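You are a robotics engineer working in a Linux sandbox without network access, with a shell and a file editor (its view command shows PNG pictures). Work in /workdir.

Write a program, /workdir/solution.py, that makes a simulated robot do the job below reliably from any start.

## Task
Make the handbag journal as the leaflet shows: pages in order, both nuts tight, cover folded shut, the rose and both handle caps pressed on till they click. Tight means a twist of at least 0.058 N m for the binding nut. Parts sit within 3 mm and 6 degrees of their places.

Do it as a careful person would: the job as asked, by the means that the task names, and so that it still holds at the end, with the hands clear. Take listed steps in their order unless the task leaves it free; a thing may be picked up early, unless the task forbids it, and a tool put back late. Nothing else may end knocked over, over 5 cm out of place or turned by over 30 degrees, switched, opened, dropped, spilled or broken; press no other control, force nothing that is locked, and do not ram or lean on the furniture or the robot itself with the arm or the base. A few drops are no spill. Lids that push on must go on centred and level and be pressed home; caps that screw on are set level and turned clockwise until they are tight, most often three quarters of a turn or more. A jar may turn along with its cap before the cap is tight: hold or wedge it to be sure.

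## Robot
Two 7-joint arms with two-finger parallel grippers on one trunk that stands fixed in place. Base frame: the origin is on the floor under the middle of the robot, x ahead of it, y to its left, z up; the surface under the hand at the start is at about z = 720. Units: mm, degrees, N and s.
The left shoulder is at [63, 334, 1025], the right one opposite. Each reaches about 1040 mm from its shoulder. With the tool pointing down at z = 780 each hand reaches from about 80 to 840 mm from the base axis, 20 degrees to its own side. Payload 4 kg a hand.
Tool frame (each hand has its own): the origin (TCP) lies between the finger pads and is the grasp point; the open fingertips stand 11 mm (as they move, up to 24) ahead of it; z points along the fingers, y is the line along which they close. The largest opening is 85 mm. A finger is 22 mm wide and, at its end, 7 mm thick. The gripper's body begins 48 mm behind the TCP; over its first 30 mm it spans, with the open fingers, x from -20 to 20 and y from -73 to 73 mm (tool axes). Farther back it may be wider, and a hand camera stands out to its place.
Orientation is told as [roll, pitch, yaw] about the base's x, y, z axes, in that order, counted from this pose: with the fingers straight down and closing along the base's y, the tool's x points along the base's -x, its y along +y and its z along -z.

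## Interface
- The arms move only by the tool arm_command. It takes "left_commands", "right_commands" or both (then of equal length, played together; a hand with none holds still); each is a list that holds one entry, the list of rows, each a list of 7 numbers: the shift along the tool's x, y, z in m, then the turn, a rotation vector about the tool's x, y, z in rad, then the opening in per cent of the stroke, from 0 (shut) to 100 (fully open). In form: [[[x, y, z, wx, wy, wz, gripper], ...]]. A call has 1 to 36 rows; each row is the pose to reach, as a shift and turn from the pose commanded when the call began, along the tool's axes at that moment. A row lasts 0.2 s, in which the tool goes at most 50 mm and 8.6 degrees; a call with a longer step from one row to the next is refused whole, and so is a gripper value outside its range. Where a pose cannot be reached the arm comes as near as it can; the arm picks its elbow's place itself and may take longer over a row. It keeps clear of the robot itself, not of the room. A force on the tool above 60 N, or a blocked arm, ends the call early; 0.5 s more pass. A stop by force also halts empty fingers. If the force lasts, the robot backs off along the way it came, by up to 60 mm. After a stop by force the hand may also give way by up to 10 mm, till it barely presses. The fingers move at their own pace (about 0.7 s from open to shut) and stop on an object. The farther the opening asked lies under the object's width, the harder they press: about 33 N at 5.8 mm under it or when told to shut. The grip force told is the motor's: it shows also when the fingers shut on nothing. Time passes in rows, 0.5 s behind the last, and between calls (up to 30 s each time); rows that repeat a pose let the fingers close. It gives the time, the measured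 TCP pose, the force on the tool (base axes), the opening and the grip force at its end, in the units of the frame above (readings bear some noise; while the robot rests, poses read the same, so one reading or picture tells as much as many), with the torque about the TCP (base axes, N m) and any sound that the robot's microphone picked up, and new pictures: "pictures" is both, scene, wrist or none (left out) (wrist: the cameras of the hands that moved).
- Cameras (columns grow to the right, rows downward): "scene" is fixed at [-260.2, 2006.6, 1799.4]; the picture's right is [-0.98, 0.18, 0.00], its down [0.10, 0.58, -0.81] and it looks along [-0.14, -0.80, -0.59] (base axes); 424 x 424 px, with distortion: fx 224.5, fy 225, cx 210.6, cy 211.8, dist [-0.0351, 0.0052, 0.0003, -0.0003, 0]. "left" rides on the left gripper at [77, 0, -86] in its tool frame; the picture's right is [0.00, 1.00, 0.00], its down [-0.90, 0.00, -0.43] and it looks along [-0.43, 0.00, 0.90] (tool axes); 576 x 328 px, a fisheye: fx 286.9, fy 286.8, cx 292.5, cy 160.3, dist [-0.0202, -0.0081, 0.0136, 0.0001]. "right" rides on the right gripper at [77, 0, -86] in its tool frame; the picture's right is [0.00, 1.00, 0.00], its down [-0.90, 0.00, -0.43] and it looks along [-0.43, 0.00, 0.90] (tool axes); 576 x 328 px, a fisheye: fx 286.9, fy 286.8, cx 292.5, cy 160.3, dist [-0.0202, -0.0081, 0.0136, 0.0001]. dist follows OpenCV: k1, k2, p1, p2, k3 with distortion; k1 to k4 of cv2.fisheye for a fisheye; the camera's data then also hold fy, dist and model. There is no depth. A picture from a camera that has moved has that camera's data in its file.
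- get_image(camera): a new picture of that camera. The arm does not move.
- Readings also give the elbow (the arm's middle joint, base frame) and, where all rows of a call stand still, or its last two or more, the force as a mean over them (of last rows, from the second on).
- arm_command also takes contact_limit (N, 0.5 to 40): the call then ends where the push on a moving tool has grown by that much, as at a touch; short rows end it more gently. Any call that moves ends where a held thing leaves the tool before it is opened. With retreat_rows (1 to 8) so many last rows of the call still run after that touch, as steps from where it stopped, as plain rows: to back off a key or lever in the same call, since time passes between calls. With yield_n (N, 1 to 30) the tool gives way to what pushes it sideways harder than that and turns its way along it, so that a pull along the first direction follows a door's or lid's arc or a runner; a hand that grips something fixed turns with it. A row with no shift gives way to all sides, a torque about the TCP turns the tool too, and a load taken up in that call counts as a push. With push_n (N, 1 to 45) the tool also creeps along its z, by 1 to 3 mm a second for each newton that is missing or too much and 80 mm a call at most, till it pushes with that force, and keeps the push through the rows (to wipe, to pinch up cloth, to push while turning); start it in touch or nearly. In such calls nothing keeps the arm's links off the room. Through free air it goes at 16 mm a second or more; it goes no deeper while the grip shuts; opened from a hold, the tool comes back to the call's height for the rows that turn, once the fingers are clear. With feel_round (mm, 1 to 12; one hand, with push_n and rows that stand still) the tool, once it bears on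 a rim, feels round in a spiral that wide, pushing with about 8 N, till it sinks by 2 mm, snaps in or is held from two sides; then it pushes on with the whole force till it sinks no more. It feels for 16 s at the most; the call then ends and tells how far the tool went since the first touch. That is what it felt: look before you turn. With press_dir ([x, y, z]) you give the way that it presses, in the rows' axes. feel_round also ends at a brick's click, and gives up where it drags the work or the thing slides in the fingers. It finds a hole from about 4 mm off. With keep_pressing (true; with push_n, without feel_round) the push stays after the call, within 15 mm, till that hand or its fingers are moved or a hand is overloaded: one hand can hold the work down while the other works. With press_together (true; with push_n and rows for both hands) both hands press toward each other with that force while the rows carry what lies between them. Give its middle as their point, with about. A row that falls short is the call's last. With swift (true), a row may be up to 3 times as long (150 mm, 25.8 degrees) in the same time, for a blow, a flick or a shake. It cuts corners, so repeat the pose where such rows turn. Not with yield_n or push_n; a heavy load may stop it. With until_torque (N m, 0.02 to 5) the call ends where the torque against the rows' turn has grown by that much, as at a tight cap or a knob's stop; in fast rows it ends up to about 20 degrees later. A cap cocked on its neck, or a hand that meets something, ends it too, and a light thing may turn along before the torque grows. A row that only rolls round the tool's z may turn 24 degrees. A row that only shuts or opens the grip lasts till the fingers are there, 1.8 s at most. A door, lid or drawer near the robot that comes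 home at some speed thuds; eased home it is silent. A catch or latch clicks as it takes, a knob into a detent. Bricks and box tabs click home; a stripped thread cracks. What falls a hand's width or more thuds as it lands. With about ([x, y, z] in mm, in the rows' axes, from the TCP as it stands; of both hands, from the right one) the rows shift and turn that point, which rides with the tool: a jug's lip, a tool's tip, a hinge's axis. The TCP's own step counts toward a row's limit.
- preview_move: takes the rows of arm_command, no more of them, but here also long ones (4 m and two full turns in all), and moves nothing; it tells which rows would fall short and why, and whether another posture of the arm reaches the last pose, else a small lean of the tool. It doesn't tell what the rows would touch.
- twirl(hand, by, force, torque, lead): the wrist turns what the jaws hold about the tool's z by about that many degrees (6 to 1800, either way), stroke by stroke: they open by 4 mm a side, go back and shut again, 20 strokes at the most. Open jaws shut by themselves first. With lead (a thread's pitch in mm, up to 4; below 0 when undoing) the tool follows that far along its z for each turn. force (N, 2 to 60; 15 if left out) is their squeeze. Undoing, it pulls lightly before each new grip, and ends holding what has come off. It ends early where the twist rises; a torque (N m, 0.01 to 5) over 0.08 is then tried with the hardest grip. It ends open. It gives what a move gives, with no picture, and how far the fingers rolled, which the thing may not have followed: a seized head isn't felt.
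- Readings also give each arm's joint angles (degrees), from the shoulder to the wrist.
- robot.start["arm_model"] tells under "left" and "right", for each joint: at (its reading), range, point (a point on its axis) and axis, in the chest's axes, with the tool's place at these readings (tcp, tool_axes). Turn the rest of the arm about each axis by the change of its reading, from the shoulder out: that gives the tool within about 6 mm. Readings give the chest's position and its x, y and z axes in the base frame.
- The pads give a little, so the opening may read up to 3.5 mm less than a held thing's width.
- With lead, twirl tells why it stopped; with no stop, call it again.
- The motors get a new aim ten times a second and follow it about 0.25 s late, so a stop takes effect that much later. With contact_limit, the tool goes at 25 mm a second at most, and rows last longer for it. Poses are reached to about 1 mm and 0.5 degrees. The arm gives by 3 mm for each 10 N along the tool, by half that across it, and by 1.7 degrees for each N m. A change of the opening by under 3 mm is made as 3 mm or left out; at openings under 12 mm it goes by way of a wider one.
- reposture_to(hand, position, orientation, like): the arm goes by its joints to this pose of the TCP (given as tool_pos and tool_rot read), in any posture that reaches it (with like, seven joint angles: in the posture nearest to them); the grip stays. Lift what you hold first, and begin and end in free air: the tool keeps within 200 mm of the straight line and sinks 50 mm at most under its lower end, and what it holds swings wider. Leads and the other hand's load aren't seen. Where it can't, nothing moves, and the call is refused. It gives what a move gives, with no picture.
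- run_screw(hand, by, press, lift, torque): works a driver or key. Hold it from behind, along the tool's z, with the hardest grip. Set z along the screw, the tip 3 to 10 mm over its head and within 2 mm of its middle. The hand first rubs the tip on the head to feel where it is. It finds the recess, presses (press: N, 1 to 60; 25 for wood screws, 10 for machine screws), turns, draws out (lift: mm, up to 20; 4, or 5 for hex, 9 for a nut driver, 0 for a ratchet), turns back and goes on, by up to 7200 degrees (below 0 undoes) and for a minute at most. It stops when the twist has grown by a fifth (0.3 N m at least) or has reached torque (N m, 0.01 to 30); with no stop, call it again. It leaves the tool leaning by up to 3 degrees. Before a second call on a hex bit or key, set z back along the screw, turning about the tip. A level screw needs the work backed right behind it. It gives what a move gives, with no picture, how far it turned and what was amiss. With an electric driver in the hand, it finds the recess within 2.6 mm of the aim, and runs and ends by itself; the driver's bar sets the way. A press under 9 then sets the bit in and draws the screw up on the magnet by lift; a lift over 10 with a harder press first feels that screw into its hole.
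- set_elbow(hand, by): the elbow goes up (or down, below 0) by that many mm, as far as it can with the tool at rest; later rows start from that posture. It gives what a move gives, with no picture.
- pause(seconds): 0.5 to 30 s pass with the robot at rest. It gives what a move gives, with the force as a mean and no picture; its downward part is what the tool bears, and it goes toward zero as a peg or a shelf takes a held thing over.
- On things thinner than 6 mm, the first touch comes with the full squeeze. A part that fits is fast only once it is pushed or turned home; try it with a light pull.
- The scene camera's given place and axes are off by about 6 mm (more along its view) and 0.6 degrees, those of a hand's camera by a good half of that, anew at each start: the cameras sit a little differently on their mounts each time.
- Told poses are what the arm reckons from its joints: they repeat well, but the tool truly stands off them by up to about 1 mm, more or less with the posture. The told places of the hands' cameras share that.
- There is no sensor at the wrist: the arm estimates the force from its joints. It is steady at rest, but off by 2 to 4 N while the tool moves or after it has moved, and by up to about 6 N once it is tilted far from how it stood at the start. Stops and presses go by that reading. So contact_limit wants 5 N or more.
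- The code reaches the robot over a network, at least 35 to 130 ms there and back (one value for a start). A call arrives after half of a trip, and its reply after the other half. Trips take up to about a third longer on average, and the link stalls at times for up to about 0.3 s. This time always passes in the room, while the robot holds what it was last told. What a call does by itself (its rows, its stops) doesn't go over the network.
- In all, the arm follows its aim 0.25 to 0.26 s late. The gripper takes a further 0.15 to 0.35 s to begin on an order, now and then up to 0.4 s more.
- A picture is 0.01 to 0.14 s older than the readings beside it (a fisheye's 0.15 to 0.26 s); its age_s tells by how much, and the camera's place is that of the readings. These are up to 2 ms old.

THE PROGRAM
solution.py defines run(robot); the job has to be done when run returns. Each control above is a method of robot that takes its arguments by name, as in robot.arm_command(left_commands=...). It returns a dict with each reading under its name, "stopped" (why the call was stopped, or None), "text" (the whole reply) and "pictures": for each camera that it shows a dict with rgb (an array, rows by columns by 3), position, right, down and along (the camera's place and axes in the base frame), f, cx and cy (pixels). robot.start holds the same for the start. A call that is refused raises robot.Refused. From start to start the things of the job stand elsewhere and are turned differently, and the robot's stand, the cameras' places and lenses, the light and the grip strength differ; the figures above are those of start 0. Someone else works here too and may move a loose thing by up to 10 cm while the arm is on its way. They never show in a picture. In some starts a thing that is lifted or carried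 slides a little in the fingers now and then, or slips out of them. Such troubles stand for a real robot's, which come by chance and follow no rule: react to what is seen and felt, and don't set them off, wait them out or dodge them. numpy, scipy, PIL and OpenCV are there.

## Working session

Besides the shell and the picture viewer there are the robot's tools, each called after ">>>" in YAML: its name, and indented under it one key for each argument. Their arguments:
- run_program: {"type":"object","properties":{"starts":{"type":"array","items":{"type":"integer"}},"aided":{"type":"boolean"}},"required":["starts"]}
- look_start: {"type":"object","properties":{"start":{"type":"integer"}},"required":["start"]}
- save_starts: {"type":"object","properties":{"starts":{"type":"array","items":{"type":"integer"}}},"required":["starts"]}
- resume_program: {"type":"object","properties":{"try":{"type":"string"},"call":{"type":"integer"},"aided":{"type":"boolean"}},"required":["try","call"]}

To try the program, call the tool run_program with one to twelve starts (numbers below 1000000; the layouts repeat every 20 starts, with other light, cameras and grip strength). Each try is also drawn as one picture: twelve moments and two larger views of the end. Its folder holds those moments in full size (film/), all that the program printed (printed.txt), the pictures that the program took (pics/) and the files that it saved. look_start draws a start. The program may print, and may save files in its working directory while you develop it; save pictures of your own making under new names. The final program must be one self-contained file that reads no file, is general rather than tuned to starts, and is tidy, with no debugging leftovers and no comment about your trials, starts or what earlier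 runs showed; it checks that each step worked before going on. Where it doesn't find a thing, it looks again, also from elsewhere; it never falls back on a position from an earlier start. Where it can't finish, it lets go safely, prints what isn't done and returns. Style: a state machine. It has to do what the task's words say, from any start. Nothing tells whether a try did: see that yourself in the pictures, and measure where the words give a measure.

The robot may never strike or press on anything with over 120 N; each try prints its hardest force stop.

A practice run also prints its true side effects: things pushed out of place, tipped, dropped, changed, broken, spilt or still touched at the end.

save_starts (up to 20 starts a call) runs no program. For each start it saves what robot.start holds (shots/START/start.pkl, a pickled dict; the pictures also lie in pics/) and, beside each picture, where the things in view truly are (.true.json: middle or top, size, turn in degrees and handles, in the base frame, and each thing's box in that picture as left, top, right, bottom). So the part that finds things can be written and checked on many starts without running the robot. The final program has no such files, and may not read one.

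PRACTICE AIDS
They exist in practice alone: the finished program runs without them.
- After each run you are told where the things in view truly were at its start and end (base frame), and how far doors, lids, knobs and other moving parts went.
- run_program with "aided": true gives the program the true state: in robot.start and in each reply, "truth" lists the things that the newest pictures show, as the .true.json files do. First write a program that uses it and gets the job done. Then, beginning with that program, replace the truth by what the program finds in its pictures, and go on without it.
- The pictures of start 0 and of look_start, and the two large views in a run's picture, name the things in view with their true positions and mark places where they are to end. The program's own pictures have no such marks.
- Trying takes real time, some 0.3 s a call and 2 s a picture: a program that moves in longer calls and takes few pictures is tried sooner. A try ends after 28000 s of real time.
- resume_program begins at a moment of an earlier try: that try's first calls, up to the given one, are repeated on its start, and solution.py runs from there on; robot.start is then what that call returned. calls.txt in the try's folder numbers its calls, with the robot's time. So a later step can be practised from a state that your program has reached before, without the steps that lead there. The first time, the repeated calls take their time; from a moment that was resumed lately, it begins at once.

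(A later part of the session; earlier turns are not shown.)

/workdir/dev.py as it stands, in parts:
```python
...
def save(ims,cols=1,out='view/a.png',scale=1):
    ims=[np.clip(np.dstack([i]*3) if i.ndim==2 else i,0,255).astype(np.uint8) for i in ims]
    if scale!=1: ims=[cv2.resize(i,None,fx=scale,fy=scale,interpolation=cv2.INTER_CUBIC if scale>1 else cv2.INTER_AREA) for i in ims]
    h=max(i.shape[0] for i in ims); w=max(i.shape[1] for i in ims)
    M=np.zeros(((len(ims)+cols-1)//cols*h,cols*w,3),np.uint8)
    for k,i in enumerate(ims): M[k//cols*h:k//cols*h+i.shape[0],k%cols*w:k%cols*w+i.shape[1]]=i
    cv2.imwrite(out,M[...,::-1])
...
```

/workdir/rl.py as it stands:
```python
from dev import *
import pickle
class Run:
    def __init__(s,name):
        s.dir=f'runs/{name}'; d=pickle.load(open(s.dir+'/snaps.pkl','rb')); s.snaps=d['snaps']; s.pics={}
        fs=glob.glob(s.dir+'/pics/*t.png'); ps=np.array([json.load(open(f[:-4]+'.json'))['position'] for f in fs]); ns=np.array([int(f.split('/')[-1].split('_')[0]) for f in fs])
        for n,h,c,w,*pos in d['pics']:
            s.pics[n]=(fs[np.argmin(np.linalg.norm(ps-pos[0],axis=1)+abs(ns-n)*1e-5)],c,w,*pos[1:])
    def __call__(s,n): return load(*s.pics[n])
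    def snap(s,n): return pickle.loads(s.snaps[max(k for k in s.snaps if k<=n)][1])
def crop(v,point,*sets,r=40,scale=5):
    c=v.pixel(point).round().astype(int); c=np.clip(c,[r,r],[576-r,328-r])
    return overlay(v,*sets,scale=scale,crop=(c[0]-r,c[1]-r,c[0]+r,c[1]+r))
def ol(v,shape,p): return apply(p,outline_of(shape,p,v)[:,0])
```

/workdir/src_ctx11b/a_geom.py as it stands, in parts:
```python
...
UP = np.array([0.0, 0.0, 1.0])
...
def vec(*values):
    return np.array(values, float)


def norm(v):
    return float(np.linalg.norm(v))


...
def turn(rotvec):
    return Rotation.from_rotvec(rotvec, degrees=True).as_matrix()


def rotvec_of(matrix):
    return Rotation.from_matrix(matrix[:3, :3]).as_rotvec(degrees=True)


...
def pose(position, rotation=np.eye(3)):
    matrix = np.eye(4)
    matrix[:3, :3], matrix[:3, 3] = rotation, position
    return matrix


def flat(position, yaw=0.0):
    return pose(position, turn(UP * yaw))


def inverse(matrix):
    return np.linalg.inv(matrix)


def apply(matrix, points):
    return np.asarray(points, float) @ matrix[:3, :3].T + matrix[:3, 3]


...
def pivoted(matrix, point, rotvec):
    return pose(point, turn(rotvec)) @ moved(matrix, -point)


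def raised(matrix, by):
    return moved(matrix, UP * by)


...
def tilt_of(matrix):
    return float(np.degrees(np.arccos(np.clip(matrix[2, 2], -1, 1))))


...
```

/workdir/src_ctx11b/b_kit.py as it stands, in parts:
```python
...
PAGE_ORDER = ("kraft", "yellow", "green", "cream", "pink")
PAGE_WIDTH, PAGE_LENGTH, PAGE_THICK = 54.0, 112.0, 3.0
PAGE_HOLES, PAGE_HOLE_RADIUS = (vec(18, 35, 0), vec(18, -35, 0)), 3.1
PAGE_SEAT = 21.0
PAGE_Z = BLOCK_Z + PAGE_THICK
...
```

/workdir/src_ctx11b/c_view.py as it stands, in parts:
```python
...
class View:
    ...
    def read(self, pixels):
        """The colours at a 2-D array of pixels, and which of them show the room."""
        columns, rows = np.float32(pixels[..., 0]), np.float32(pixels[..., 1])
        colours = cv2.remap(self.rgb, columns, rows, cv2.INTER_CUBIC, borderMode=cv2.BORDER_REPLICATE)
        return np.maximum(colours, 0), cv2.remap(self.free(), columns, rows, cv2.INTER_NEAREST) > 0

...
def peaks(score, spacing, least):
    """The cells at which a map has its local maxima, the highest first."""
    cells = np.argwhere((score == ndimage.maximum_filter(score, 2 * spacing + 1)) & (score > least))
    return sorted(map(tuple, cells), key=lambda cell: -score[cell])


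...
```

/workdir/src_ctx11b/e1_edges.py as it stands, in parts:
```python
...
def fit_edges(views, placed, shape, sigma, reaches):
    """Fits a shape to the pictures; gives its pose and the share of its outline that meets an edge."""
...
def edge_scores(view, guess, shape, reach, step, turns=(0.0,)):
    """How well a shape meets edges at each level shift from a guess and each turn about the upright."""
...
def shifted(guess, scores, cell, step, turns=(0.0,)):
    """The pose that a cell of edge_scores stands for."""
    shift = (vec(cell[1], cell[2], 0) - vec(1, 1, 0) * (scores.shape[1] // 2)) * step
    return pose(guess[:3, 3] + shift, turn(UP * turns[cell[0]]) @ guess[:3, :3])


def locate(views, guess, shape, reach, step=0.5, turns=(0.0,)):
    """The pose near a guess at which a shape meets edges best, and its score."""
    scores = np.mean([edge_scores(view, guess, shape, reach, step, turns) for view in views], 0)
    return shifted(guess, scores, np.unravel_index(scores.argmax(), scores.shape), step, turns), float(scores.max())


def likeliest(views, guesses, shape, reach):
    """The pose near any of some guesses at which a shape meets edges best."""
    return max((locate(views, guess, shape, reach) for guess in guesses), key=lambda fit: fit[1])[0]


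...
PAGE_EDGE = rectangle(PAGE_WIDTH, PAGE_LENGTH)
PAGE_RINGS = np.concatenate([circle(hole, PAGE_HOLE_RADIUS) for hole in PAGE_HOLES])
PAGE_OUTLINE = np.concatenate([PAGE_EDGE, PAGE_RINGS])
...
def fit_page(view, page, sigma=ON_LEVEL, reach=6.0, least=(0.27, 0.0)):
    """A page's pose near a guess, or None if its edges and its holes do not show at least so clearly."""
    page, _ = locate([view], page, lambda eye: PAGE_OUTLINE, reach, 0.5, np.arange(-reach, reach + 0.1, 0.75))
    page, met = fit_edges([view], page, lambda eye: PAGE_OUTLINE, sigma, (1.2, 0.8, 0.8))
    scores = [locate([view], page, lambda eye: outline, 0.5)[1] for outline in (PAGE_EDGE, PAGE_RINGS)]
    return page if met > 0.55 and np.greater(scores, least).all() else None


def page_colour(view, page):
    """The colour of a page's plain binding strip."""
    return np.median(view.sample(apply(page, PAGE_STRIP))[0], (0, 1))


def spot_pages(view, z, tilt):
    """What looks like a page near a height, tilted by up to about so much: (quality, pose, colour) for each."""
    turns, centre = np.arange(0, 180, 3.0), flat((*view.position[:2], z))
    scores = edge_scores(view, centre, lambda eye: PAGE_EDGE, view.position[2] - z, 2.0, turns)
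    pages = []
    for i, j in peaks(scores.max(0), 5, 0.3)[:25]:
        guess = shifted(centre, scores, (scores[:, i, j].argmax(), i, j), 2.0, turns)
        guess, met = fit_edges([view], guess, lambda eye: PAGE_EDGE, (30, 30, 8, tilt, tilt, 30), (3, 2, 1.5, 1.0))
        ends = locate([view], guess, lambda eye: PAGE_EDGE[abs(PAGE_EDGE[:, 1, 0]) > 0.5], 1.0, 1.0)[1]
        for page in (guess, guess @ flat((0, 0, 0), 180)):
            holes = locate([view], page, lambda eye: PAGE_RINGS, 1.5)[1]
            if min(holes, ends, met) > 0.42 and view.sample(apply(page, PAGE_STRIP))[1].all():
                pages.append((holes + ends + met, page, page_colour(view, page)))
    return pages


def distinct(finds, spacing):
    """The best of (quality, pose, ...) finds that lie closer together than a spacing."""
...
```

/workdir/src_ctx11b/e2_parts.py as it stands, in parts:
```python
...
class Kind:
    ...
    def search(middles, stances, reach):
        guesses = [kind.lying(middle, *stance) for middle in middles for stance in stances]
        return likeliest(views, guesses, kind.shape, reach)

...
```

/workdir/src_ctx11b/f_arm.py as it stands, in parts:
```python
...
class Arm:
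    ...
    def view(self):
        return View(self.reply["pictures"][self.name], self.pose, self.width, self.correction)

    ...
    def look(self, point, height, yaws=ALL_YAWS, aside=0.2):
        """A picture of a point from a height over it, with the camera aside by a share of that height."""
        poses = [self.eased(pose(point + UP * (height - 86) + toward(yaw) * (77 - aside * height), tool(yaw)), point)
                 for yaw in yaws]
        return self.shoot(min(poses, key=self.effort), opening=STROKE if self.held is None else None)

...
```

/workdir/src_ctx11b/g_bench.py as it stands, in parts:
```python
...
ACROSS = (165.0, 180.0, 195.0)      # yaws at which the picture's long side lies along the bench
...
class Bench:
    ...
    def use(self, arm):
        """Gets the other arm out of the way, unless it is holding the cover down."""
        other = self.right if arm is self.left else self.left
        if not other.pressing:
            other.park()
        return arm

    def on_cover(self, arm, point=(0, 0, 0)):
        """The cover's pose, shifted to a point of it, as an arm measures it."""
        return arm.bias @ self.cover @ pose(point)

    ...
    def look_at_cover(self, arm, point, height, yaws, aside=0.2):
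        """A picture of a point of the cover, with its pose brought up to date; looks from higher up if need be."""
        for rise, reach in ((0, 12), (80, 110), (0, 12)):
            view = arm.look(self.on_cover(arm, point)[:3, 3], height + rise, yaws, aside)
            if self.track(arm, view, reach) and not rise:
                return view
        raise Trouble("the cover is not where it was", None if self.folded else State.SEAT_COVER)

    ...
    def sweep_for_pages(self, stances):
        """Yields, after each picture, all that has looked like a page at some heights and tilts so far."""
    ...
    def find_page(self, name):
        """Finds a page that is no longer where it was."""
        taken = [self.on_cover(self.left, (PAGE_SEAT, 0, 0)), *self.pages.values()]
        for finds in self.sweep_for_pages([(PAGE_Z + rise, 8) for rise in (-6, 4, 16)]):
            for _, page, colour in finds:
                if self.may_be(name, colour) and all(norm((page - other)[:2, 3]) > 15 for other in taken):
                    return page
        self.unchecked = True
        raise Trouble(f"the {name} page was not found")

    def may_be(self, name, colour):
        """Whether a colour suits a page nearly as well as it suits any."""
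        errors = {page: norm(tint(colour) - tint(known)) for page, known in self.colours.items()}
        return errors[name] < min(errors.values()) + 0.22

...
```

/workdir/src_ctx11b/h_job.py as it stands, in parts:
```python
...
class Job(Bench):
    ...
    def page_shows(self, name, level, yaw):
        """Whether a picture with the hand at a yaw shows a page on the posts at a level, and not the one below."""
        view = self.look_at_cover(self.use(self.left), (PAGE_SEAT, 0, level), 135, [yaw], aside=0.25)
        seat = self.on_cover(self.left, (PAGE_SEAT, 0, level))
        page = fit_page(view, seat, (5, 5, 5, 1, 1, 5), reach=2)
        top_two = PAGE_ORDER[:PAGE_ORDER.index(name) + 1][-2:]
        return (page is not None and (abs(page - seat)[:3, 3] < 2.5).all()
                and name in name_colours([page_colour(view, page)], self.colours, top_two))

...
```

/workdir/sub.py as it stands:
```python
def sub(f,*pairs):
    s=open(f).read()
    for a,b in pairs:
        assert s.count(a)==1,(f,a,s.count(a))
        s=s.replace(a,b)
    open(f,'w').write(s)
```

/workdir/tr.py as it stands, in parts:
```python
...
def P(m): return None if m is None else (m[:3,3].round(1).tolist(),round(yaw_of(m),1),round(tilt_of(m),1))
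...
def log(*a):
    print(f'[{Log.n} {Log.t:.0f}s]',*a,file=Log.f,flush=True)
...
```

```bash
cd /workdir; cat src/c_view.py src/a_geom.py | grep -v '^$' | head -260
```

```text
# ---------------------------------------------------------------- pictures
CAMERA_MOUNT = pose((77, 0, -86), turn((0, -25.5, 0)) @ turn(UP * 90))
class View:
    """One picture of a hand camera, with its fisheye model and the hand's pose and opening.
    The correction is the mount's error: a shift and a turn in the camera's axes,
    and the focal length's error in per cent.
    """
    def __init__(self, picture, hand, width, correction):
        self.picture, self.hand, self.width = picture, hand, width
        self.rgb = np.asarray(picture["rgb"], np.float32)
        self.centre = vec(picture["cx"], picture["cy"])
        self.dist = np.asarray(picture["dist"], float)
        self.correct(correction)
    def correct(self, correction):
        self.frame = self.hand @ CAMERA_MOUNT @ pose(correction[:3], turn(correction[3:6]))
        self.position = self.frame[:3, 3]
        self.focal = vec(self.picture["f"], self.picture["fy"]) * (1 + correction[6] / 100)
    def _stretch(self, angle):
        return np.polyval([*self.dist[::-1], 1.0], angle * angle)
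    def pixel(self, points):
        q = (np.asarray(points, float) - self.position) @ self.frame[:3, :3]
        radius = np.hypot(q[..., 0], q[..., 1]) + 1e-9
        angle = np.minimum(np.arctan2(radius, q[..., 2]), 1.5)
        return q[..., :2] * (angle * self._stretch(angle) / radius)[..., None] * self.focal + self.centre
    def ray(self, pixels):
        m = (np.asarray(pixels, float) - self.centre) / self.focal
        radius = np.linalg.norm(m, axis=-1) + 1e-9
        angle = radius
        for _ in range(5):
            angle = radius / self._stretch(angle)
        q = np.concatenate([m * (np.sin(angle) / radius)[..., None], np.cos(angle)[..., None]], -1)
        return q @ self.frame[:3, :3].T
    def on_plane(self, pixels, point, normal=UP):
        rays = self.ray(pixels)
        return self.position + rays * (np.dot(point - self.position, normal) / (rays @ normal))[..., None]
    def free(self):
        """The pixels that neither the hand's own fingers nor the lens's rim cover."""
        if not hasattr(self, "_free"):
            rows, columns = self.rgb.shape[:2]
            mask = np.zeros((rows, columns), np.uint8)
            cv2.circle(mask, tuple(int(c) for c in self.centre), 305, 1, -1)
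            mask[:2], mask[-8:], mask[:, :2], mask[:, -2:] = 0, 0, 0, 0
            half, tip = self.width / 2, finger_reach(self.width)
            for side in (1, -1):
                pad = [(x, side * y, z) for x in (-13, 13) for y, z in
                       ((half - 1.5, tip + 2), (half + 10, tip + 2), (half + 20, tip - 20),
                        (half - 1.5, tip - 42))]
                link = [(x, side * y, z) for x in (-18, 18) for y, z in
                        ((half + 2, tip - 32), (half + 32, tip - 30), (72, -62), (8, -62))]
                for corners in (pad, link):
                    hull = cv2.convexHull(self.pixel(apply(self.hand, corners)).round().astype(np.int32))
                    cv2.fillConvexPoly(mask, hull, 0)
            self._free = mask
        return self._free
    def overhead(self, z, step, reach=1.1):
        """The level plane at a height as the picture shows it: its points, colours and what is in sight."""
        radius = step * round(reach * (self.position[2] - z) / step)
        grid = plane_grid(-radius, radius, -radius, radius, step, z) + self.position * [1, 1, 0]
        return (grid, *self.sample(grid))
    def read(self, pixels):
        """The colours at a 2-D array of pixels, and which of them show the room."""
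        columns, rows = np.float32(pixels[..., 0]), np.float32(pixels[..., 1])
        colours = cv2.remap(self.rgb, columns, rows, cv2.INTER_CUBIC, borderMode=cv2.BORDER_REPLICATE)
        return np.maximum(colours, 0), cv2.remap(self.free(), columns, rows, cv2.INTER_NEAREST) > 0
    def sample(self, points):
        return self.read(self.pixel(points))
def blur(image, sigma):
    return cv2.GaussianBlur(np.asarray(image, np.float32), (0, 0), sigma)
def redness(colours):
    return (colours[..., 0] - colours[..., 1]) / (colours.sum(-1) + 60)
def warmth(colours):
    return (colours[..., 0] - colours[..., 2]) / (colours.sum(-1) + 60)
def detail(image, seen, fine, broad):
    """An image less its surroundings, of which only the parts in sight count."""
    weight = seen.astype(np.float32)
    return (blur(image, fine) - blur(image * weight, broad) / (blur(weight, broad) + 1e-3)) * weight
def correlate(image, template):
    return cv2.filter2D(np.float32(image), -1, np.float32(template), borderType=cv2.BORDER_CONSTANT)
def best_match(image, grid, template, turns, excused=None):
    """The pose on an image's grid at which a square template matches best, and its score."""
    size, best = template.shape[0], (None, -np.inf)
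    for angle in turns:
        turned = cv2.warpAffine(template, cv2.getRotationMatrix2D((size // 2, size // 2), angle, 1),
                                (size, size))
        score = correlate(image, turned)
        if excused is not None:
            score /= 1 - correlate(excused, abs(turned))
        if score.max() > best[1]:
            best = flat(grid[np.unravel_index(score.argmax(), score.shape)], angle), float(score.max())
    return best
def peaks(score, spacing, least):
    """The cells at which a map has its local maxima, the highest first."""
    cells = np.argwhere((score == ndimage.maximum_filter(score, 2 * spacing + 1)) & (score > least))
    return sorted(map(tuple, cells), key=lambda cell: -score[cell])
def vertex(before, peak, after):
    """Offset of a parabola's peak from the middle of three samples."""
    return np.clip(0.5 * (before - after) / (before + after - 2 * peak - 1e-9), -0.6, 0.6)
def mark_errors(marks, placed):
    """By how many pixels marks (view, places on a thing, pixels) miss with the thing at a pose."""
    return np.concatenate([(view.pixel(apply(placed, places)) - pixels).ravel() for view, places, pixels in marks])
def adjust(start, errors, sigma):
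    """The pose near start that makes errors(pose) least; sigma (shift, turn) holds it near."""
    sigma = np.asarray(sigma, float)
    free = sigma > 0
    def candidate(x):
        step = np.zeros(6)
        step[free] = x
        return pose(start[:3, 3] + step[:3], turn(step[3:]) @ start[:3, :3])
    def residuals(x):
        e = errors(candidate(x)) / 0.5
        return np.concatenate([e / (1 + e * e / 4) ** 0.25, x / sigma[free]])
    return candidate(least_squares(residuals, np.zeros(free.sum()), method="lm", max_nfev=120).x)
ON_LEVEL = (30, 30, 0, 0, 0, 30)
ANY_WAY = (30, 30, 10, 8, 8, 30)
"""Assembles the handbag journal with two arms and their hand cameras.
Units are mm, degrees and N. A pose is a 4 x 4 matrix in the base frame.
"""
from collections import Counter
from enum import Enum
import cv2
import numpy as np
from scipy import ndimage
from scipy.optimize import least_squares, linear_sum_assignment
from scipy.spatial.transform import Rotation
# ---------------------------------------------------------------- geometry
UP = np.array([0.0, 0.0, 1.0])
TOOL_DOWN = np.diag([-1.0, 1.0, -1.0])
def vec(*values):
    return np.array(values, float)
def norm(v):
    return float(np.linalg.norm(v))
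def unit(v):
    return np.asarray(v, float) / (np.linalg.norm(v, axis=-1, keepdims=True) + 1e-12)
def wrap(angle, period=360.0):
    return (angle + period / 2) % period - period / 2
def turn(rotvec):
    return Rotation.from_rotvec(rotvec, degrees=True).as_matrix()
def rotvec_of(matrix):
    return Rotation.from_matrix(matrix[:3, :3]).as_rotvec(degrees=True)
def heading(v):
    return float(np.degrees(np.arctan2(v[1], v[0])))
def toward(angle):
    return vec(np.cos(np.radians(angle)), np.sin(np.radians(angle)), 0)
def pose(position, rotation=np.eye(3)):
    matrix = np.eye(4)
    matrix[:3, :3], matrix[:3, 3] = rotation, position
    return matrix
def flat(position, yaw=0.0):
    return pose(position, turn(UP * yaw))
def inverse(matrix):
    return np.linalg.inv(matrix)
def apply(matrix, points):
    return np.asarray(points, float) @ matrix[:3, :3].T + matrix[:3, 3]
def moved(matrix, shift):
    return pose(matrix[:3, 3] + shift, matrix[:3, :3])
def pivoted(matrix, point, rotvec):
    return pose(point, turn(rotvec)) @ moved(matrix, -point)
def raised(matrix, by):
    return moved(matrix, UP * by)
def at_height(matrix, z):
    return raised(matrix, z - matrix[2, 3])
def yaw_of(matrix):
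    return heading(matrix[:3, 0])
def tilt_of(matrix):
    return float(np.degrees(np.arccos(np.clip(matrix[2, 2], -1, 1))))
def levelled(matrix):
    return flat(matrix[:3, 3], yaw_of(matrix))
def gap(a, b):
    """Distance and angle between two poses."""
    return norm(a[:3, 3] - b[:3, 3]), norm(rotvec_of(inverse(a) @ b))
def swing(a, b):
    """Rotation vector of the shortest turn from direction a to direction b."""
    axis = np.cross(a, b)
    return unit(axis) * np.degrees(np.arctan2(norm(axis), np.dot(a, b)))
def tool(yaw, lean=(0, 0, 0)):
    """Tool orientation: pointing down, turned by yaw, then leant by a rotation vector."""
    return turn(lean) @ turn(UP * yaw) @ TOOL_DOWN
def yaw_and_lean(matrix):
    lean = swing(-UP, matrix[:3, 2])
    return yaw_of(turn(-lean) @ matrix[:3, :3] @ TOOL_DOWN), lean
def plane_grid(x0, x1, y0, y1, step, z=0.0):
    x, y = np.meshgrid(np.arange(x0, x1 + step / 2, step), np.arange(y0, y1 + step / 2, step),
                       indexing="ij")
    return np.stack([x, y, np.full(x.shape, float(z))], -1)
def inside(polygon, points):
    """Which points lie within a polygon in the x-y plane."""
    x, y = points[..., 0], points[..., 1]
    result = np.zeros(x.shape, bool)
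    for (ax, ay), (bx, by) in zip(polygon, np.roll(polygon, 1, 0)):
        if ay != by:
            result ^= ((ay > y) != (by > y)) & (x < ax + (y - ay) * (bx - ax) / (by - ay))
    return result
def finger_reach(width):
    """How far the fingertips stand ahead of the TCP; the fingers swing as they close."""
    return 24.3 - 57.15 * (1 - np.sqrt(1 - (width / 114.3 - 0.094) ** 2))
```

```bash
cd /workdir; cat > t_stack.py <<'E'
from rl import *
import sys
rows=[]
for d in sorted(glob.glob('runs/03[47]*')):
    try: L=open(d+'/log.txt').read().split('\n'); R=Run(d[5:])
    except Exception as e: continue
    for i,l in enumerate(L):
        m=re.search(r'fit_page V(\d+) \(\[(.*?)\], (.*?), (.*?)\) -> (.*)',l)
        if m and 'fit_cover V'+m[1] in L[i-1] and 'likeliest' not in L[i-2]:
            seat=flat(eval(m[2]),float(m[3])); v=R(int(m[1]))
            a=fit_page(v,seat,(5,5,5,1,1,5),reach=2)
            b=fit_page(v,seat,(10,10,10,10,10,5),reach=2)
            f=lambda p: None if p is None else np.r_[(inverse(seat)@p)[:3,3],rotvec_of(inverse(seat)@p)].round(1)
            if a is None or b is None or abs(f(b)[:3]).max()>1.3 or abs(f(b)[3:]).max()>1.8 or abs(f(a)[3:]).max()>1: print(d[-3:],m[1],f(a),f(b))
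            if a is not None and b is not None: rows.append(np.r_[f(a),f(b)])
rows=np.array(rows); print(len(rows)); print(np.percentile(abs(rows),[50,90,98],axis=0))
E
time python t_stack.py; cat opt_torture.py; cat opt_plain.py; cat res.py
```

```text
224 68 [ 0.2 -0.9  0.8 -0.1 -1.1 -0. ] [ 0.2 -0.9  0.8 -0.1 -1.1 -0. ]
224 85 [-0.7 -0.1  0.5  0.1 -1.3 -0.4] [-0.7 -0.1  0.5  0.1 -1.3 -0.4]
225 72 [-0.4  0.   0.5 -0.1 -1.3 -0.1] [-0.4  0.   0.5 -0.1 -1.3 -0.1]
236 68 [-0.2  0.2  0.7 -0.2 -1.1 -0.4] [-0.2  0.2  0.7 -0.2 -1.1 -0.4]
232 94 [-2.2  0.7  1.8  0.9 -3.5 -1.8] [-2.2  0.7  1.9  0.9 -4.5 -1.9]
232 128 None None
232 131 None None
232 144 None None
232 147 None None
237 119 [-0.6  0.   0.4 -0.1 -1.1 -0.1] [-0.6  0.   0.4 -0.1 -1.1 -0.1]
239 68 [ 0.3 -0.6  0.5  0.  -1.4 -0.3] [ 0.3 -0.6  0.5 -0.  -1.4 -0.3]
240 71 [-0.   0.1  0.5  0.1 -1.1 -0.5] [-0.   0.1  0.5  0.1 -1.  -0.5]
243 71 [ 0.   0.6  0.1  0.2 -0.2 -1.1] [ 0.   0.6  0.1  0.2 -0.2 -1.1]
243 122 [ 0.3  0.1  0.3  0.2 -1.1  0.1] [ 0.3  0.1  0.3  0.2 -1.1  0.1]
116
[[0.2  0.3  0.5  0.2  0.3  0.2  0.2  0.3  0.5  0.2  0.35 0.2 ]
 [0.6  0.6  1.   0.4  0.9  0.55 0.6  0.6  1.   0.4  0.95 0.55]
 [0.8  0.77 1.1  0.57 1.3  0.87 0.8  0.77 1.1  0.57 1.3  0.87]]

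import os
START=int(os.getcwd().split('start')[-1].split('_')[0])
rng=np.random.default_rng(START)
LIMIT={s.name:12 for s in State}; LIMIT.update({"FOLD_FRONT":2,"FOLD_FLAP":4,"CHECK":1}); TMAX=1300
PLAN={}
if START in (40,41,42): STOP="SET_NUTS"; PLAN={'STACK_PAGES':[1,0,1,0,1,0,1,0,1,0]}; TMAX=700
elif START in (43,44,45): SKIP=("STACK_PAGES",); STOP="TIGHTEN_NUTS"; PLAN={'SET_NUTS':[1,1,1,0,1,1,1,0]}; TMAX=900
else: SKIP=("SET_NUTS","TIGHTEN_NUTS"); PLAN={'PRESS_ROSE':[1,0],'LAY_HANDLE':[1,0],'PRESS_CAPS':[1,0,1,0]}
_pick=Arm.pick
def pick(self,thing,grasp,width,squeeze,**k):
    _pick(self,thing,grasp,width,squeeze,**k)
    st=SNAPS[max(SNAPS)][0]
    if sys._getframe(2).f_code.co_name=='restage' or not PLAN.get(st) or not PLAN[st].pop(0): return
    f=rng.choice([0,0,.4,.8]); goal=pickle.loads(SNAPS[max(SNAPS)][1])['cover'][:3,3]
    if st in('PRESS_ROSE',): f=min(f,.4)
    up=at_height(self.aim,805 if st!='LAY_HANDLE' or not f else 835); self.go(up,step=20)
    up=moved(up,f*(goal-up[:3,3])*[1,1,0]); lean=rng.uniform(-1,1)*(8 if st in('STACK_PAGES','LAY_HANDLE') else 35)
    up=pivoted(up,apply(up,UP*20),up[:3,1]*lean)
    self.move(up,step=25); log('   DROP',f,round(lean),P(self.load()))
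    self.grip(self.width+8); self.move(raised(self.aim,15)); self.grip(squeeze)
    raise Trouble('dropped on purpose')
Arm.pick=pick
import sys

import os
START=int(os.getcwd().split('start')[-1].split('_')[0])
LIMIT={s.name:8 for s in State}; LIMIT.update({"FOLD_FRONT":3,"FOLD_FLAP":5,"CHECK":2}); TMAX=1700
_hook=Bench.hook_panel
def hook(self,arm,v,width,end):
    try: _hook(self,arm,v,width,end)
    finally: log('   hooked',arm.name,'z0',round(self.finger(arm,end,v,0,width,outer=False)[2,3],1),*st(arm))
Bench.hook_panel=hook

RESUME=None
_init=Job.__init__
def init(self,robot):
    if RESUME is None: return _init(self,robot)
    class R0: start=pickle.load(open(f'/workdir/shots/{START%20}/start.pkl','rb'))
    _init(self,R0); self.robot=robot
    name,d=pickle.load(open(f'/workdir/runs/{RESUME[0]}/snaps.pkl','rb'))['snaps'][RESUME[1]]; Log.n=RESUME[1]
    for k,v in pickle.loads(d).items():
        if k in('left','right'):
            a=getattr(self,k); a.__dict__.update(v); a.robot=robot; a.read(robot.start)
        elif k=='leads': self.leads={kk:v[kk.name] for kk in (NUT,ROSE,CAP)}
        else: setattr(self,k,v)
    Job.survey=lambda self: State[name]
Job.__init__=init
class Quit(BaseException): pass
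LIMIT={}; SEEN=Counter(); TMAX=1700
_rec=Job.recover
def recover(self,everything=False):
    if not everything:
        st=SNAPS[max(SNAPS)][0]; SEEN[st]+=1
        if SEEN[st]>=LIMIT.get(st,3) or Log.t>TMAX: peek(self,'quit'); raise Quit
    _rec(self,everything)
Job.recover=recover
def peek(job,tag):
    for h in('left','right'):
        try: cv2.imwrite(f'peek_{Log.n:03d}_{tag}_{h}.jpg',np.asarray(job.robot.get_image(camera=h)['pictures'][h]['rgb'],np.uint8)[...,::-1])
        except Exception as e: log('peek',e)
def peeking(*names):
    for n in names:
        def mk(n,fn):
            def w(self,*a,**k):
                r=fn(self,*a,**k); log('  ',n,'done',st(self.left),st(self.right)); peek(self,n); return r
            return w
        setattr(Job,n,mk(n,getattr(Job,n)))
_run2=run
def run(robot):
    try: _run2(robot)
    except Quit: print('QUIT')
real	0m20.102s
user	0m18.402s
sys	0m1.293s
```

```bash
cd /workdir; cat > t.py <<'E'
from rl import *
R=Run('037_start232')
seat=flat((549.0,80.4,743.7),90.2)
vs=[R(84),R(94)]
res=[]
for tilt in (0,-6,-12,-18,-24):
  for dz in (0,3,6,9,12):
    g=raised(seat@pose((0,0,0),turn((0,tilt,0))),dz)
    p,s=locate(vs,g,lambda e:PAGE_OUTLINE,6,0.5,np.arange(-4,4.1,1))
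    res.append((s,tilt,dz,p))
res.sort(key=lambda r:-r[0])
for s,t,dz,p in res[:5]:
    q,met=fit_edges(vs,p,lambda e:PAGE_OUTLINE,(10,10,10,10,10,10),(1.2,.8,.8))
    print(round(s,2),t,dz,P(p),P(q),met,[round(locate([v],q,lambda e:o,.5)[1],2) for v in vs for o in (PAGE_EDGE,PAGE_RINGS)])
q,met=fit_edges(vs,res[0][3],lambda e:PAGE_OUTLINE,(10,10,10,10,10,10),(1.2,.8,.8))
save([crop(v,q[:3,3],apply(q,PAGE_OUTLINE[:,0]),r=r,scale=s) for v,r,s in zip(vs,(80,160),(6,3))],cols=2)
v=vs[0]
for z in (731,741,753):
    turns, centre = np.arange(0, 180, 3.0), flat((*v.position[:2], z))
    scores = edge_scores(v, centre, lambda eye: PAGE_EDGE, v.position[2] - z, 2.0, turns)
    for i,j in peaks(scores.max(0),5,0.3)[:6]:
        g=shifted(centre, scores, (scores[:, i, j].argmax(), i, j), 2.0, turns)
        g2, met = fit_edges([v], g, lambda eye: PAGE_EDGE, (30, 30, 8, 8, 8, 30), (3, 2, 1.5, 1.0))
        ends = locate([v], g2, lambda eye: PAGE_EDGE[abs(PAGE_EDGE[:, 1, 0]) > 0.5], 1.0, 1.0)[1]
        print(z,round(scores[:,i,j].max(),2),P(g),P(g2),round(met,2),round(ends,2),[round(locate([v], p, lambda eye: PAGE_RINGS, 1.5)[1],2) for p in (g2,g2@flat((0,0,0),180))])
E
python t.py
```

```text
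0.41 -18 9 ([549.5, 76.9, 752.7], 89.2, 18.0) ([549.02, 76.75, 752.91], 88.37, 20.23) 0.9038461538461539 [0.46, 0.65, 0.38, 0.48]
0.41 -24 9 ([549.5, 76.4, 752.7], 88.2, 24.0) ([548.95, 76.7, 752.45], 88.13, 20.25) 0.9384615384615385 [0.46, 0.64, 0.4, 0.46]
0.39 -18 6 ([548.0, 76.9, 749.7], 88.2, 18.0) ([548.95, 76.74, 752.1], 88.09, 19.81) 0.9076923076923077 [0.46, 0.64, 0.4, 0.44]
0.39 -24 12 ([550.0, 76.4, 755.7], 89.2, 24.0) ([549.03, 76.76, 753.01], 88.38, 20.24) 0.9153846153846154 [0.46, 0.65, 0.38, 0.48]
0.36 -18 12 ([549.5, 76.4, 755.7], 88.2, 18.0) ([548.99, 76.73, 752.71], 88.28, 20.21) 0.9153846153846154 [0.45, 0.65, 0.39, 0.47]
731 0.65 ([382.14, 70.81, 731.0], 0.0, 0.0) ([382.5, 70.24, 730.07], -0.1, 0.51) 0.93 0.29 [0.0, 0.04]
731 0.64 ([382.14, 92.81, 731.0], 0.0, 0.0) ([382.62, 92.1, 730.37], 0.55, 0.32) 0.92 0.24 [-0.02, 0.07]
731 0.55 ([440.14, 72.81, 731.0], 0.0, 0.0) ([441.64, 72.06, 733.37], -0.02, 8.85) 0.89 0.2 [0.03, 0.06]
731 0.55 ([382.14, -15.19, 731.0], 90.0, 0.0) ([383.56, -11.36, 733.93], 89.66, 1.0) 1.0 0.87 [0.74, 0.11]
731 0.53 ([380.14, 174.81, 731.0], 90.0, 0.0) ([386.1, 172.98, 738.28], 90.11, 0.4) 1.0 0.81 [0.38, 0.12]
731 0.43 ([346.14, 70.81, 731.0], 0.0, 0.0) ([339.21, 69.08, 723.4], 0.36, 1.77) 0.92 0.35 [0.12, 0.01]
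741 0.64 ([390.14, 72.81, 741.0], 0.0, 0.0) ([391.05, 72.92, 740.38], 0.06, 2.69) 0.96 0.34 [0.01, 0.05]
741 0.6 ([390.14, 88.81, 741.0], 0.0, 0.0) ([391.06, 89.53, 740.49], 0.72, 2.79) 0.91 0.23 [0.0, 0.07]
741 0.58 ([444.14, 74.81, 741.0], 0.0, 0.0) ([448.29, 74.19, 744.48], -0.42, 3.76) 0.86 0.18 [0.03, 0.09]
741 0.57 ([390.14, -11.19, 741.0], 90.0, 0.0) ([390.1, -9.35, 742.11], 90.21, 1.3) 1.0 0.85 [0.76, 0.11]
741 0.54 ([388.14, 172.81, 741.0], 90.0, 0.0) ([389.88, 171.81, 743.02], 89.81, 1.62) 1.0 0.8 [0.39, 0.13]
741 0.43 ([444.14, 46.81, 741.0], 0.0, 0.0) ([445.62, 45.76, 739.9], 0.33, 5.81) 0.93 0.11 [0.01, 0.11]
753 0.61 ([402.14, 74.81, 753.0], 0.0, 0.0) ([397.53, 74.95, 748.19], 0.14, 4.56) 0.96 0.35 [0.04, 0.07]
753 0.59 ([452.14, 78.81, 753.0], 0.0, 0.0) ([456.84, 78.52, 758.57], 1.26, 2.38) 0.86 0.25 [0.05, 0.12]
753 0.5 ([398.14, 168.81, 753.0], 90.0, 0.0) ([398.63, 169.07, 753.83], 89.18, 4.22) 1.0 0.79 [0.24, 0.17]
753 0.49 ([398.14, -9.19, 753.0], 90.0, 0.0) ([398.74, -6.68, 752.85], 90.85, 3.98) 1.0 0.83 [0.76, 0.11]
753 0.43 ([452.14, 40.81, 753.0], 0.0, 0.0) ([451.68, 42.65, 750.03], 0.6, 2.03) 0.89 0.08 [0.05, 0.03]
753 0.37 ([370.14, 114.81, 753.0], 90.0, 0.0) ([375.37, 113.5, 758.78], 89.93, 1.4) 0.76 0.79 [0.04, 0.06]
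```

```bash
cd /workdir; cat sub.py; cat > ed.py <<'E'
from sub import sub
sub('src/e1_edges.py',
('''def spot_pages(view, z, tilt):
    """What looks like a page near a height, tilted by up to about so much: (quality, pose, colour) for each."""
    turns, centre = np.arange(0, 180, 3.0), flat((*view.position[:2], z))
    scores = edge_scores(view, centre, lambda eye: PAGE_EDGE, view.position[2] - z, 2.0, turns)
    pages = []
    for i, j in peaks(scores.max(0), 5, 0.3)[:25]:
        guess = shifted(centre, scores, (scores[:, i, j].argmax(), i, j), 2.0, turns)
        guess, met''','''def page_guesses(view, centre, reach, turns):
    """The poses, shifted and turned from one, at which a page's edge shows best: (score, pose) for each."""
    scores = edge_scores(view, centre, lambda eye: PAGE_EDGE, reach, 2.0, turns)
    return [(scores[:, i, j].max(), shifted(centre, scores, (scores[:, i, j].argmax(), i, j), 2.0, turns))
            for i, j in peaks(scores.max(0), 5, 0.25)]


def spot_pages(view, z, tilt):
    """What looks like a page near a height, tilted by up to about so much."""
    guesses = page_guesses(view, flat((*view.position[:2], z)), view.position[2] - z, np.arange(0, 180, 3.0))
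    return proven_pages(view, guesses[:25], tilt)


def spot_propped_pages(view, point):
    """What looks like a page near a point, and may lean on something with a side or an end."""
    stances = [flat(point + UP * rise, yaw) @ pose((0, 0, 0), turn(lean)) for yaw in range(0, 360, 30)
               for rise in (-8, 4) for lean in ((0, 7, 0), (0, 21, 0), (12, 0, 0))]
    guesses = [guess for stance in stances for guess in page_guesses(view, stance, 70, np.arange(-15, 15, 3.0))]
    return proven_pages(view, sorted(guesses, key=lambda guess: -guess[0])[:60], 10)


def proven_pages(view, guesses, tilt):
    """The guesses at which edges, ends and holes are found: (quality, pose, colour) for each."""
    pages = []
    for _, guess in guesses:
        guess, met'''))
E
python ed.py; cat > t.py <<'E'
from rl import *
R=Run('037_start232')
for n in (84,94,108,118,128,131):
    v=R(n); t=time.time()
    f=spot_propped_pages(v,vec(549,80,750))
    print(n,round(time.time()-t,1),len(f),[(round(q,2),P(p),c.round()) for q,p,c in sorted(f,key=lambda f:-f[0])[:3]])
E
python t.py
```

```text
def sub(f,*pairs):
    s=open(f).read()
    for a,b in pairs:
        assert s.count(a)==1,(f,a,s.count(a))
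        s=s.replace(a,b)
    open(f,'w').write(s)
84 4.4 1 [(2.1, ([549.21, 77.03, 753.18], 88.81, 20.92), array([ 79., 144., 109.], dtype=float32))]
94 4.5 0 []
108 4.2 13 [(2.4, ([560.29, 66.89, 753.24], -106.97, 18.49), array([205., 205., 188.], dtype=float32)), (2.4, ([560.29, 66.89, 753.24], -106.97, 18.49), array([205., 205., 188.], dtype=float32)), (2.4, ([560.29, 66.89, 753.24], -106.97, 18.48), array([205., 205., 188.], dtype=float32))]
118 4.5 11 [(2.42, ([555.93, 70.83, 755.18], -118.33, 17.07), array([202., 202., 185.], dtype=float32)), (2.42, ([555.93, 70.83, 755.18], -118.32, 17.06), array([201., 202., 185.], dtype=float32)), (2.42, ([555.93, 70.83, 755.18], -118.32, 17.07), array([202., 202., 185.], dtype=float32))]
128 4.8 7 [(2.07, ([556.04, 70.38, 755.59], -118.59, 18.52), array([165., 162., 143.], dtype=float32)), (2.07, ([556.04, 70.38, 755.59], -118.59, 18.53), array([165., 162., 143.], dtype=float32)), (2.06, ([556.05, 70.37, 755.6], -118.6, 18.54), array([165., 162., 143.], dtype=float32))]
131 4.9 3 [(2.25, ([555.68, 70.33, 754.54], -118.6, 18.54), array([208., 210., 193.], dtype=float32)), (2.24, ([555.69, 70.33, 754.54], -118.6, 18.55), array([208., 210., 193.], dtype=float32)), (2.24, ([555.69, 70.33, 754.54], -118.6, 18.55), array([208., 210., 193.], dtype=float32))]
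```

```bash
cd /workdir; cat > ed.py <<'E'
from sub import sub
sub('src/e1_edges.py',
('''def page_colour(view, page):''','''def seated(page, seat, shift, tilt):
    """Whether a page lies flat with its holes over those of a seat, within a shift and a tilt."""
    return tilt_of(page) < tilt and abs(apply(page - seat, PAGE_HOLES)[:, :2]).max() < shift


def page_colour(view, page):'''))
sub('src/g_bench.py',
('''        """Finds a page that is no longer where it was."""
        taken = [self.on_cover(self.left, (PAGE_SEAT, 0, 0)), *self.pages.values()]
        for finds in self.sweep_for_pages([(PAGE_Z + rise, 8) for rise in (-6, 4, 16)]):
            for _, page, colour in finds:
                if self.may_be(name, colour) and all(norm((page - other)[:2, 3]) > 15 for other in taken):
                    return page
''','''        """Finds a page that is no longer where it was: askew on the posts, or anywhere on the bench."""
        seat = self.on_cover(self.left, (PAGE_SEAT, 0, 15))
        for yaws in ((255, 270, 285), ACROSS):
            view = self.use(self.left).look(seat[:3, 3], 200, yaws, aside=0.1)
            for _, page, colour in distinct(spot_propped_pages(view, seat[:3, 3]), 3):
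                if self.may_be(name, colour) and not seated(page, seat, 3, 5):
                    return page
        taken = [seat, *self.pages.values()]
        for finds in self.sweep_for_pages([(PAGE_Z + rise, 8) for rise in (-6, 4, 16)]):
            for _, page, colour in finds:
                if self.may_be(name, colour) and all(norm((page - other)[:2, 3]) > 15 for other in taken):
                    return page
'''))
sub('src/h_job.py',
('''        """Whether a picture with the hand at a yaw shows a page on the posts at a level, and not the one below."""
        view = self.look_at_cover(self.use(self.left), (PAGE_SEAT, 0, level), 135, [yaw], aside=0.25)
        seat = self.on_cover(self.left, (PAGE_SEAT, 0, level))
        page = fit_page(view, seat, (5, 5, 5, 1, 1, 5), reach=2)
        top_two = PAGE_ORDER[:PAGE_ORDER.index(name) + 1][-2:]
        return (page is not None and (abs(page - seat)[:3, 3] < 2.5).all()
''','''        """Whether a picture with the hand at a yaw shows a page at a level: not the one below, nor one propped up."""
        view = self.look_at_cover(self.use(self.left), (PAGE_SEAT, 0, level), 135, [yaw], aside=0.25)
        seat = self.on_cover(self.left, (PAGE_SEAT, 0, level))
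        propped = pivoted(seat, apply(seat, (-PAGE_WIDTH / 2, 0, 0)), seat[:3, 1] * (1.3 * level - 32))
        page = likeliest([view], [seat, propped], lambda eye: PAGE_OUTLINE, 5)
        page = fit_page(view, page, (5, 5, 5, 1, 1, 5), reach=2)
        top_two = PAGE_ORDER[:PAGE_ORDER.index(name) + 1][-2:]
        return (page is not None and seated(page, seat, 2.2, 2.5) and abs(page - seat)[2, 3] < 2.5
'''))
E
python ed.py; cat > t_stack.py <<'E'
from rl import *
import sys
rows=[]
for d in sorted(glob.glob('runs/03[2347]*')):
    try: L=open(d+'/log.txt').read().split('\n'); R=Run(d[5:])
    except Exception as e: continue
    for i,l in enumerate(L):
        m=re.search(r'fit_page V(\d+) \(\[(.*?)\], (.*?), (.*?)\) -> (.*)',l)
        if m and 'fit_cover V'+m[1] in L[i-1] and 'likeliest' not in L[i-2]:
            seat=flat(eval(m[2]),float(m[3])); view=R(int(m[1])); level=3*round((seat[2,3]-734.9)/3)
            propped = pivoted(seat, apply(seat, (-PAGE_WIDTH / 2, 0, 0)), seat[:3, 1] * (1.3 * level - 32))
            s=[locate([view],g,lambda e:PAGE_OUTLINE,5)[1] for g in (seat,propped)]
            page = likeliest([view], [seat, propped], lambda eye: PAGE_OUTLINE, 5)
            page = fit_page(view, page, (5, 5, 5, 1, 1, 5), reach=2)
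            ok=page is not None and seated(page, seat, 2.2, 2.5) and abs(page - seat)[2, 3] < 2.5
            if not ok or s[0]-s[1]<0.08: print(d[-3:],m[1],level,ok,np.round(s,2),P(page),m[5][:40])
            rows.append(s)
print(len(rows))
E
time python t_stack.py
```

```text
202 126 9 True [0.44 0.37] ([551.29, -81.22, 744.43], 90.2, 0.29) ([551.3, -81.2, 744.4], 90.2, 0.3)
203 132 9 True [0.36 0.29] ([507.31, 111.56, 744.91], 89.72, 0.45) ([507.3, 111.6, 744.9], 89.7, 0.4)
204 85 9 True [0.4  0.38] ([553.83, 78.85, 745.63], 88.87, 0.53) ([554.0, 78.8, 745.7], 88.9, 0.5)
207 88 9 True [0.42 0.35] ([500.52, -53.09, 744.58], 90.54, 0.64) ([500.5, -53.1, 744.6], 90.5, 0.6)
208 85 9 True [0.42 0.36] ([546.5, 13.06, 744.78], 88.71, 0.67) ([546.5, 13.1, 744.8], 88.7, 0.7)
211 122 9 True [0.43 0.36] ([552.45, -105.29, 744.44], 90.48, 0.59) ([552.4, -105.3, 744.4], 90.5, 0.3)
215 106 9 True [0.42 0.36] ([493.55, -3.09, 744.42], 89.63, 0.91) ([493.6, -3.1, 744.4], 89.6, 0.9)
219 91 9 True [0.41 0.37] ([596.72, 68.12, 744.7], 88.85, 0.33) ([596.7, 68.1, 744.7], 88.9, 0.3)
222 121 9 True [0.39 0.36] ([545.46, -83.46, 744.31], 89.58, 0.28) ([545.5, -83.5, 744.3], 89.6, 0.3)
224 85 9 True [0.38 0.36] ([554.63, 80.07, 744.26], 88.86, 1.27) ([554.6, 80.1, 744.3], 88.9, 1.3)
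225 89 9 True [0.4  0.36] ([596.36, 80.52, 744.81], 89.34, 0.54) ([596.4, 80.5, 744.8], 89.3, 0.5)
227 85 9 True [0.41 0.36] ([501.1, -53.33, 744.66], 90.5, 0.35) ([501.1, -53.3, 744.7], 90.5, 0.4)
233 85 9 True [0.41 0.33] ([500.82, 115.69, 744.28], 91.88, 0.45) ([500.8, 115.7, 744.3], 91.9, 0.5)
234 68 6 True [0.53 0.46] ([582.89, 150.87, 741.01], 90.46, 0.47) ([582.9, 150.9, 741.0], 90.5, 0.5)
234 85 9 True [0.42 0.4 ] ([583.33, 150.81, 744.06], 90.85, 0.57) ([583.3, 150.8, 744.1], 90.8, 0.4)
235 105 9 True [0.43 0.37] ([492.23, 0.42, 744.62], 89.14, 0.71) ([492.2, 0.4, 744.6], 89.1, 0.8)
236 85 9 True [0.44 0.37] ([602.51, 65.51, 745.9], 91.9, 0.56) ([602.5, 65.5, 745.9], 91.9, 0.6)
238 118 9 True [0.43 0.36] ([640.54, 23.73, 744.52], 89.17, 0.17) ([640.5, 23.7, 744.5], 89.2, 0.2)
241 104 9 True [0.45 0.38] ([600.36, 193.92, 743.97], 89.73, 0.98) ([600.4, 193.9, 744.0], 89.7, 1.0)
228 91 12 True [0.41 0.35] ([547.31, 12.88, 745.94], 88.87, 0.43) ([547.3, 12.9, 746.0], 88.9, 0.5)
232 94 9 False [0.21 0.3 ] ([548.87, 76.52, 752.8], 88.22, 20.63) ([548.3, 78.2, 745.5], 88.3, 3.5)
232 128 12 False [0.19 0.17] None None
232 131 12 False [0.15 0.1 ] None None
232 144 12 False [0.18 0.15] None None
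232 147 12 False [0.14 0.1 ] None None
236 85 9 True [0.42 0.36] ([602.53, 64.81, 745.56], 91.15, 0.26) ([602.5, 64.8, 745.6], 91.1, 0.2)
238 107 9 True [0.42 0.38] ([641.59, 23.04, 744.58], 89.37, 0.5) ([641.6, 23.1, 744.6], 89.4, 0.6)
239 85 9 True [0.43 0.37] ([596.4, 68.42, 743.83], 89.15, 0.21) ([596.4, 68.4, 743.8], 89.1, 0.2)
240 105 9 True [0.42 0.35] ([599.13, 66.72, 742.65], 92.84, 0.55) ([599.1, 66.7, 742.6], 92.8, 0.5)
243 105 9 True [0.46 0.38] ([499.37, 121.01, 744.11], 90.72, 0.48) ([499.4, 121.0, 744.1], 90.7, 0.5)
256 85 9 True [0.36 0.33] ([600.87, 65.29, 744.11], 90.87, 0.37) ([600.9, 65.3, 744.1], 90.9, 0.4)
240
real	0m52.958s
user	0m48.403s
sys	0m4.243s
```

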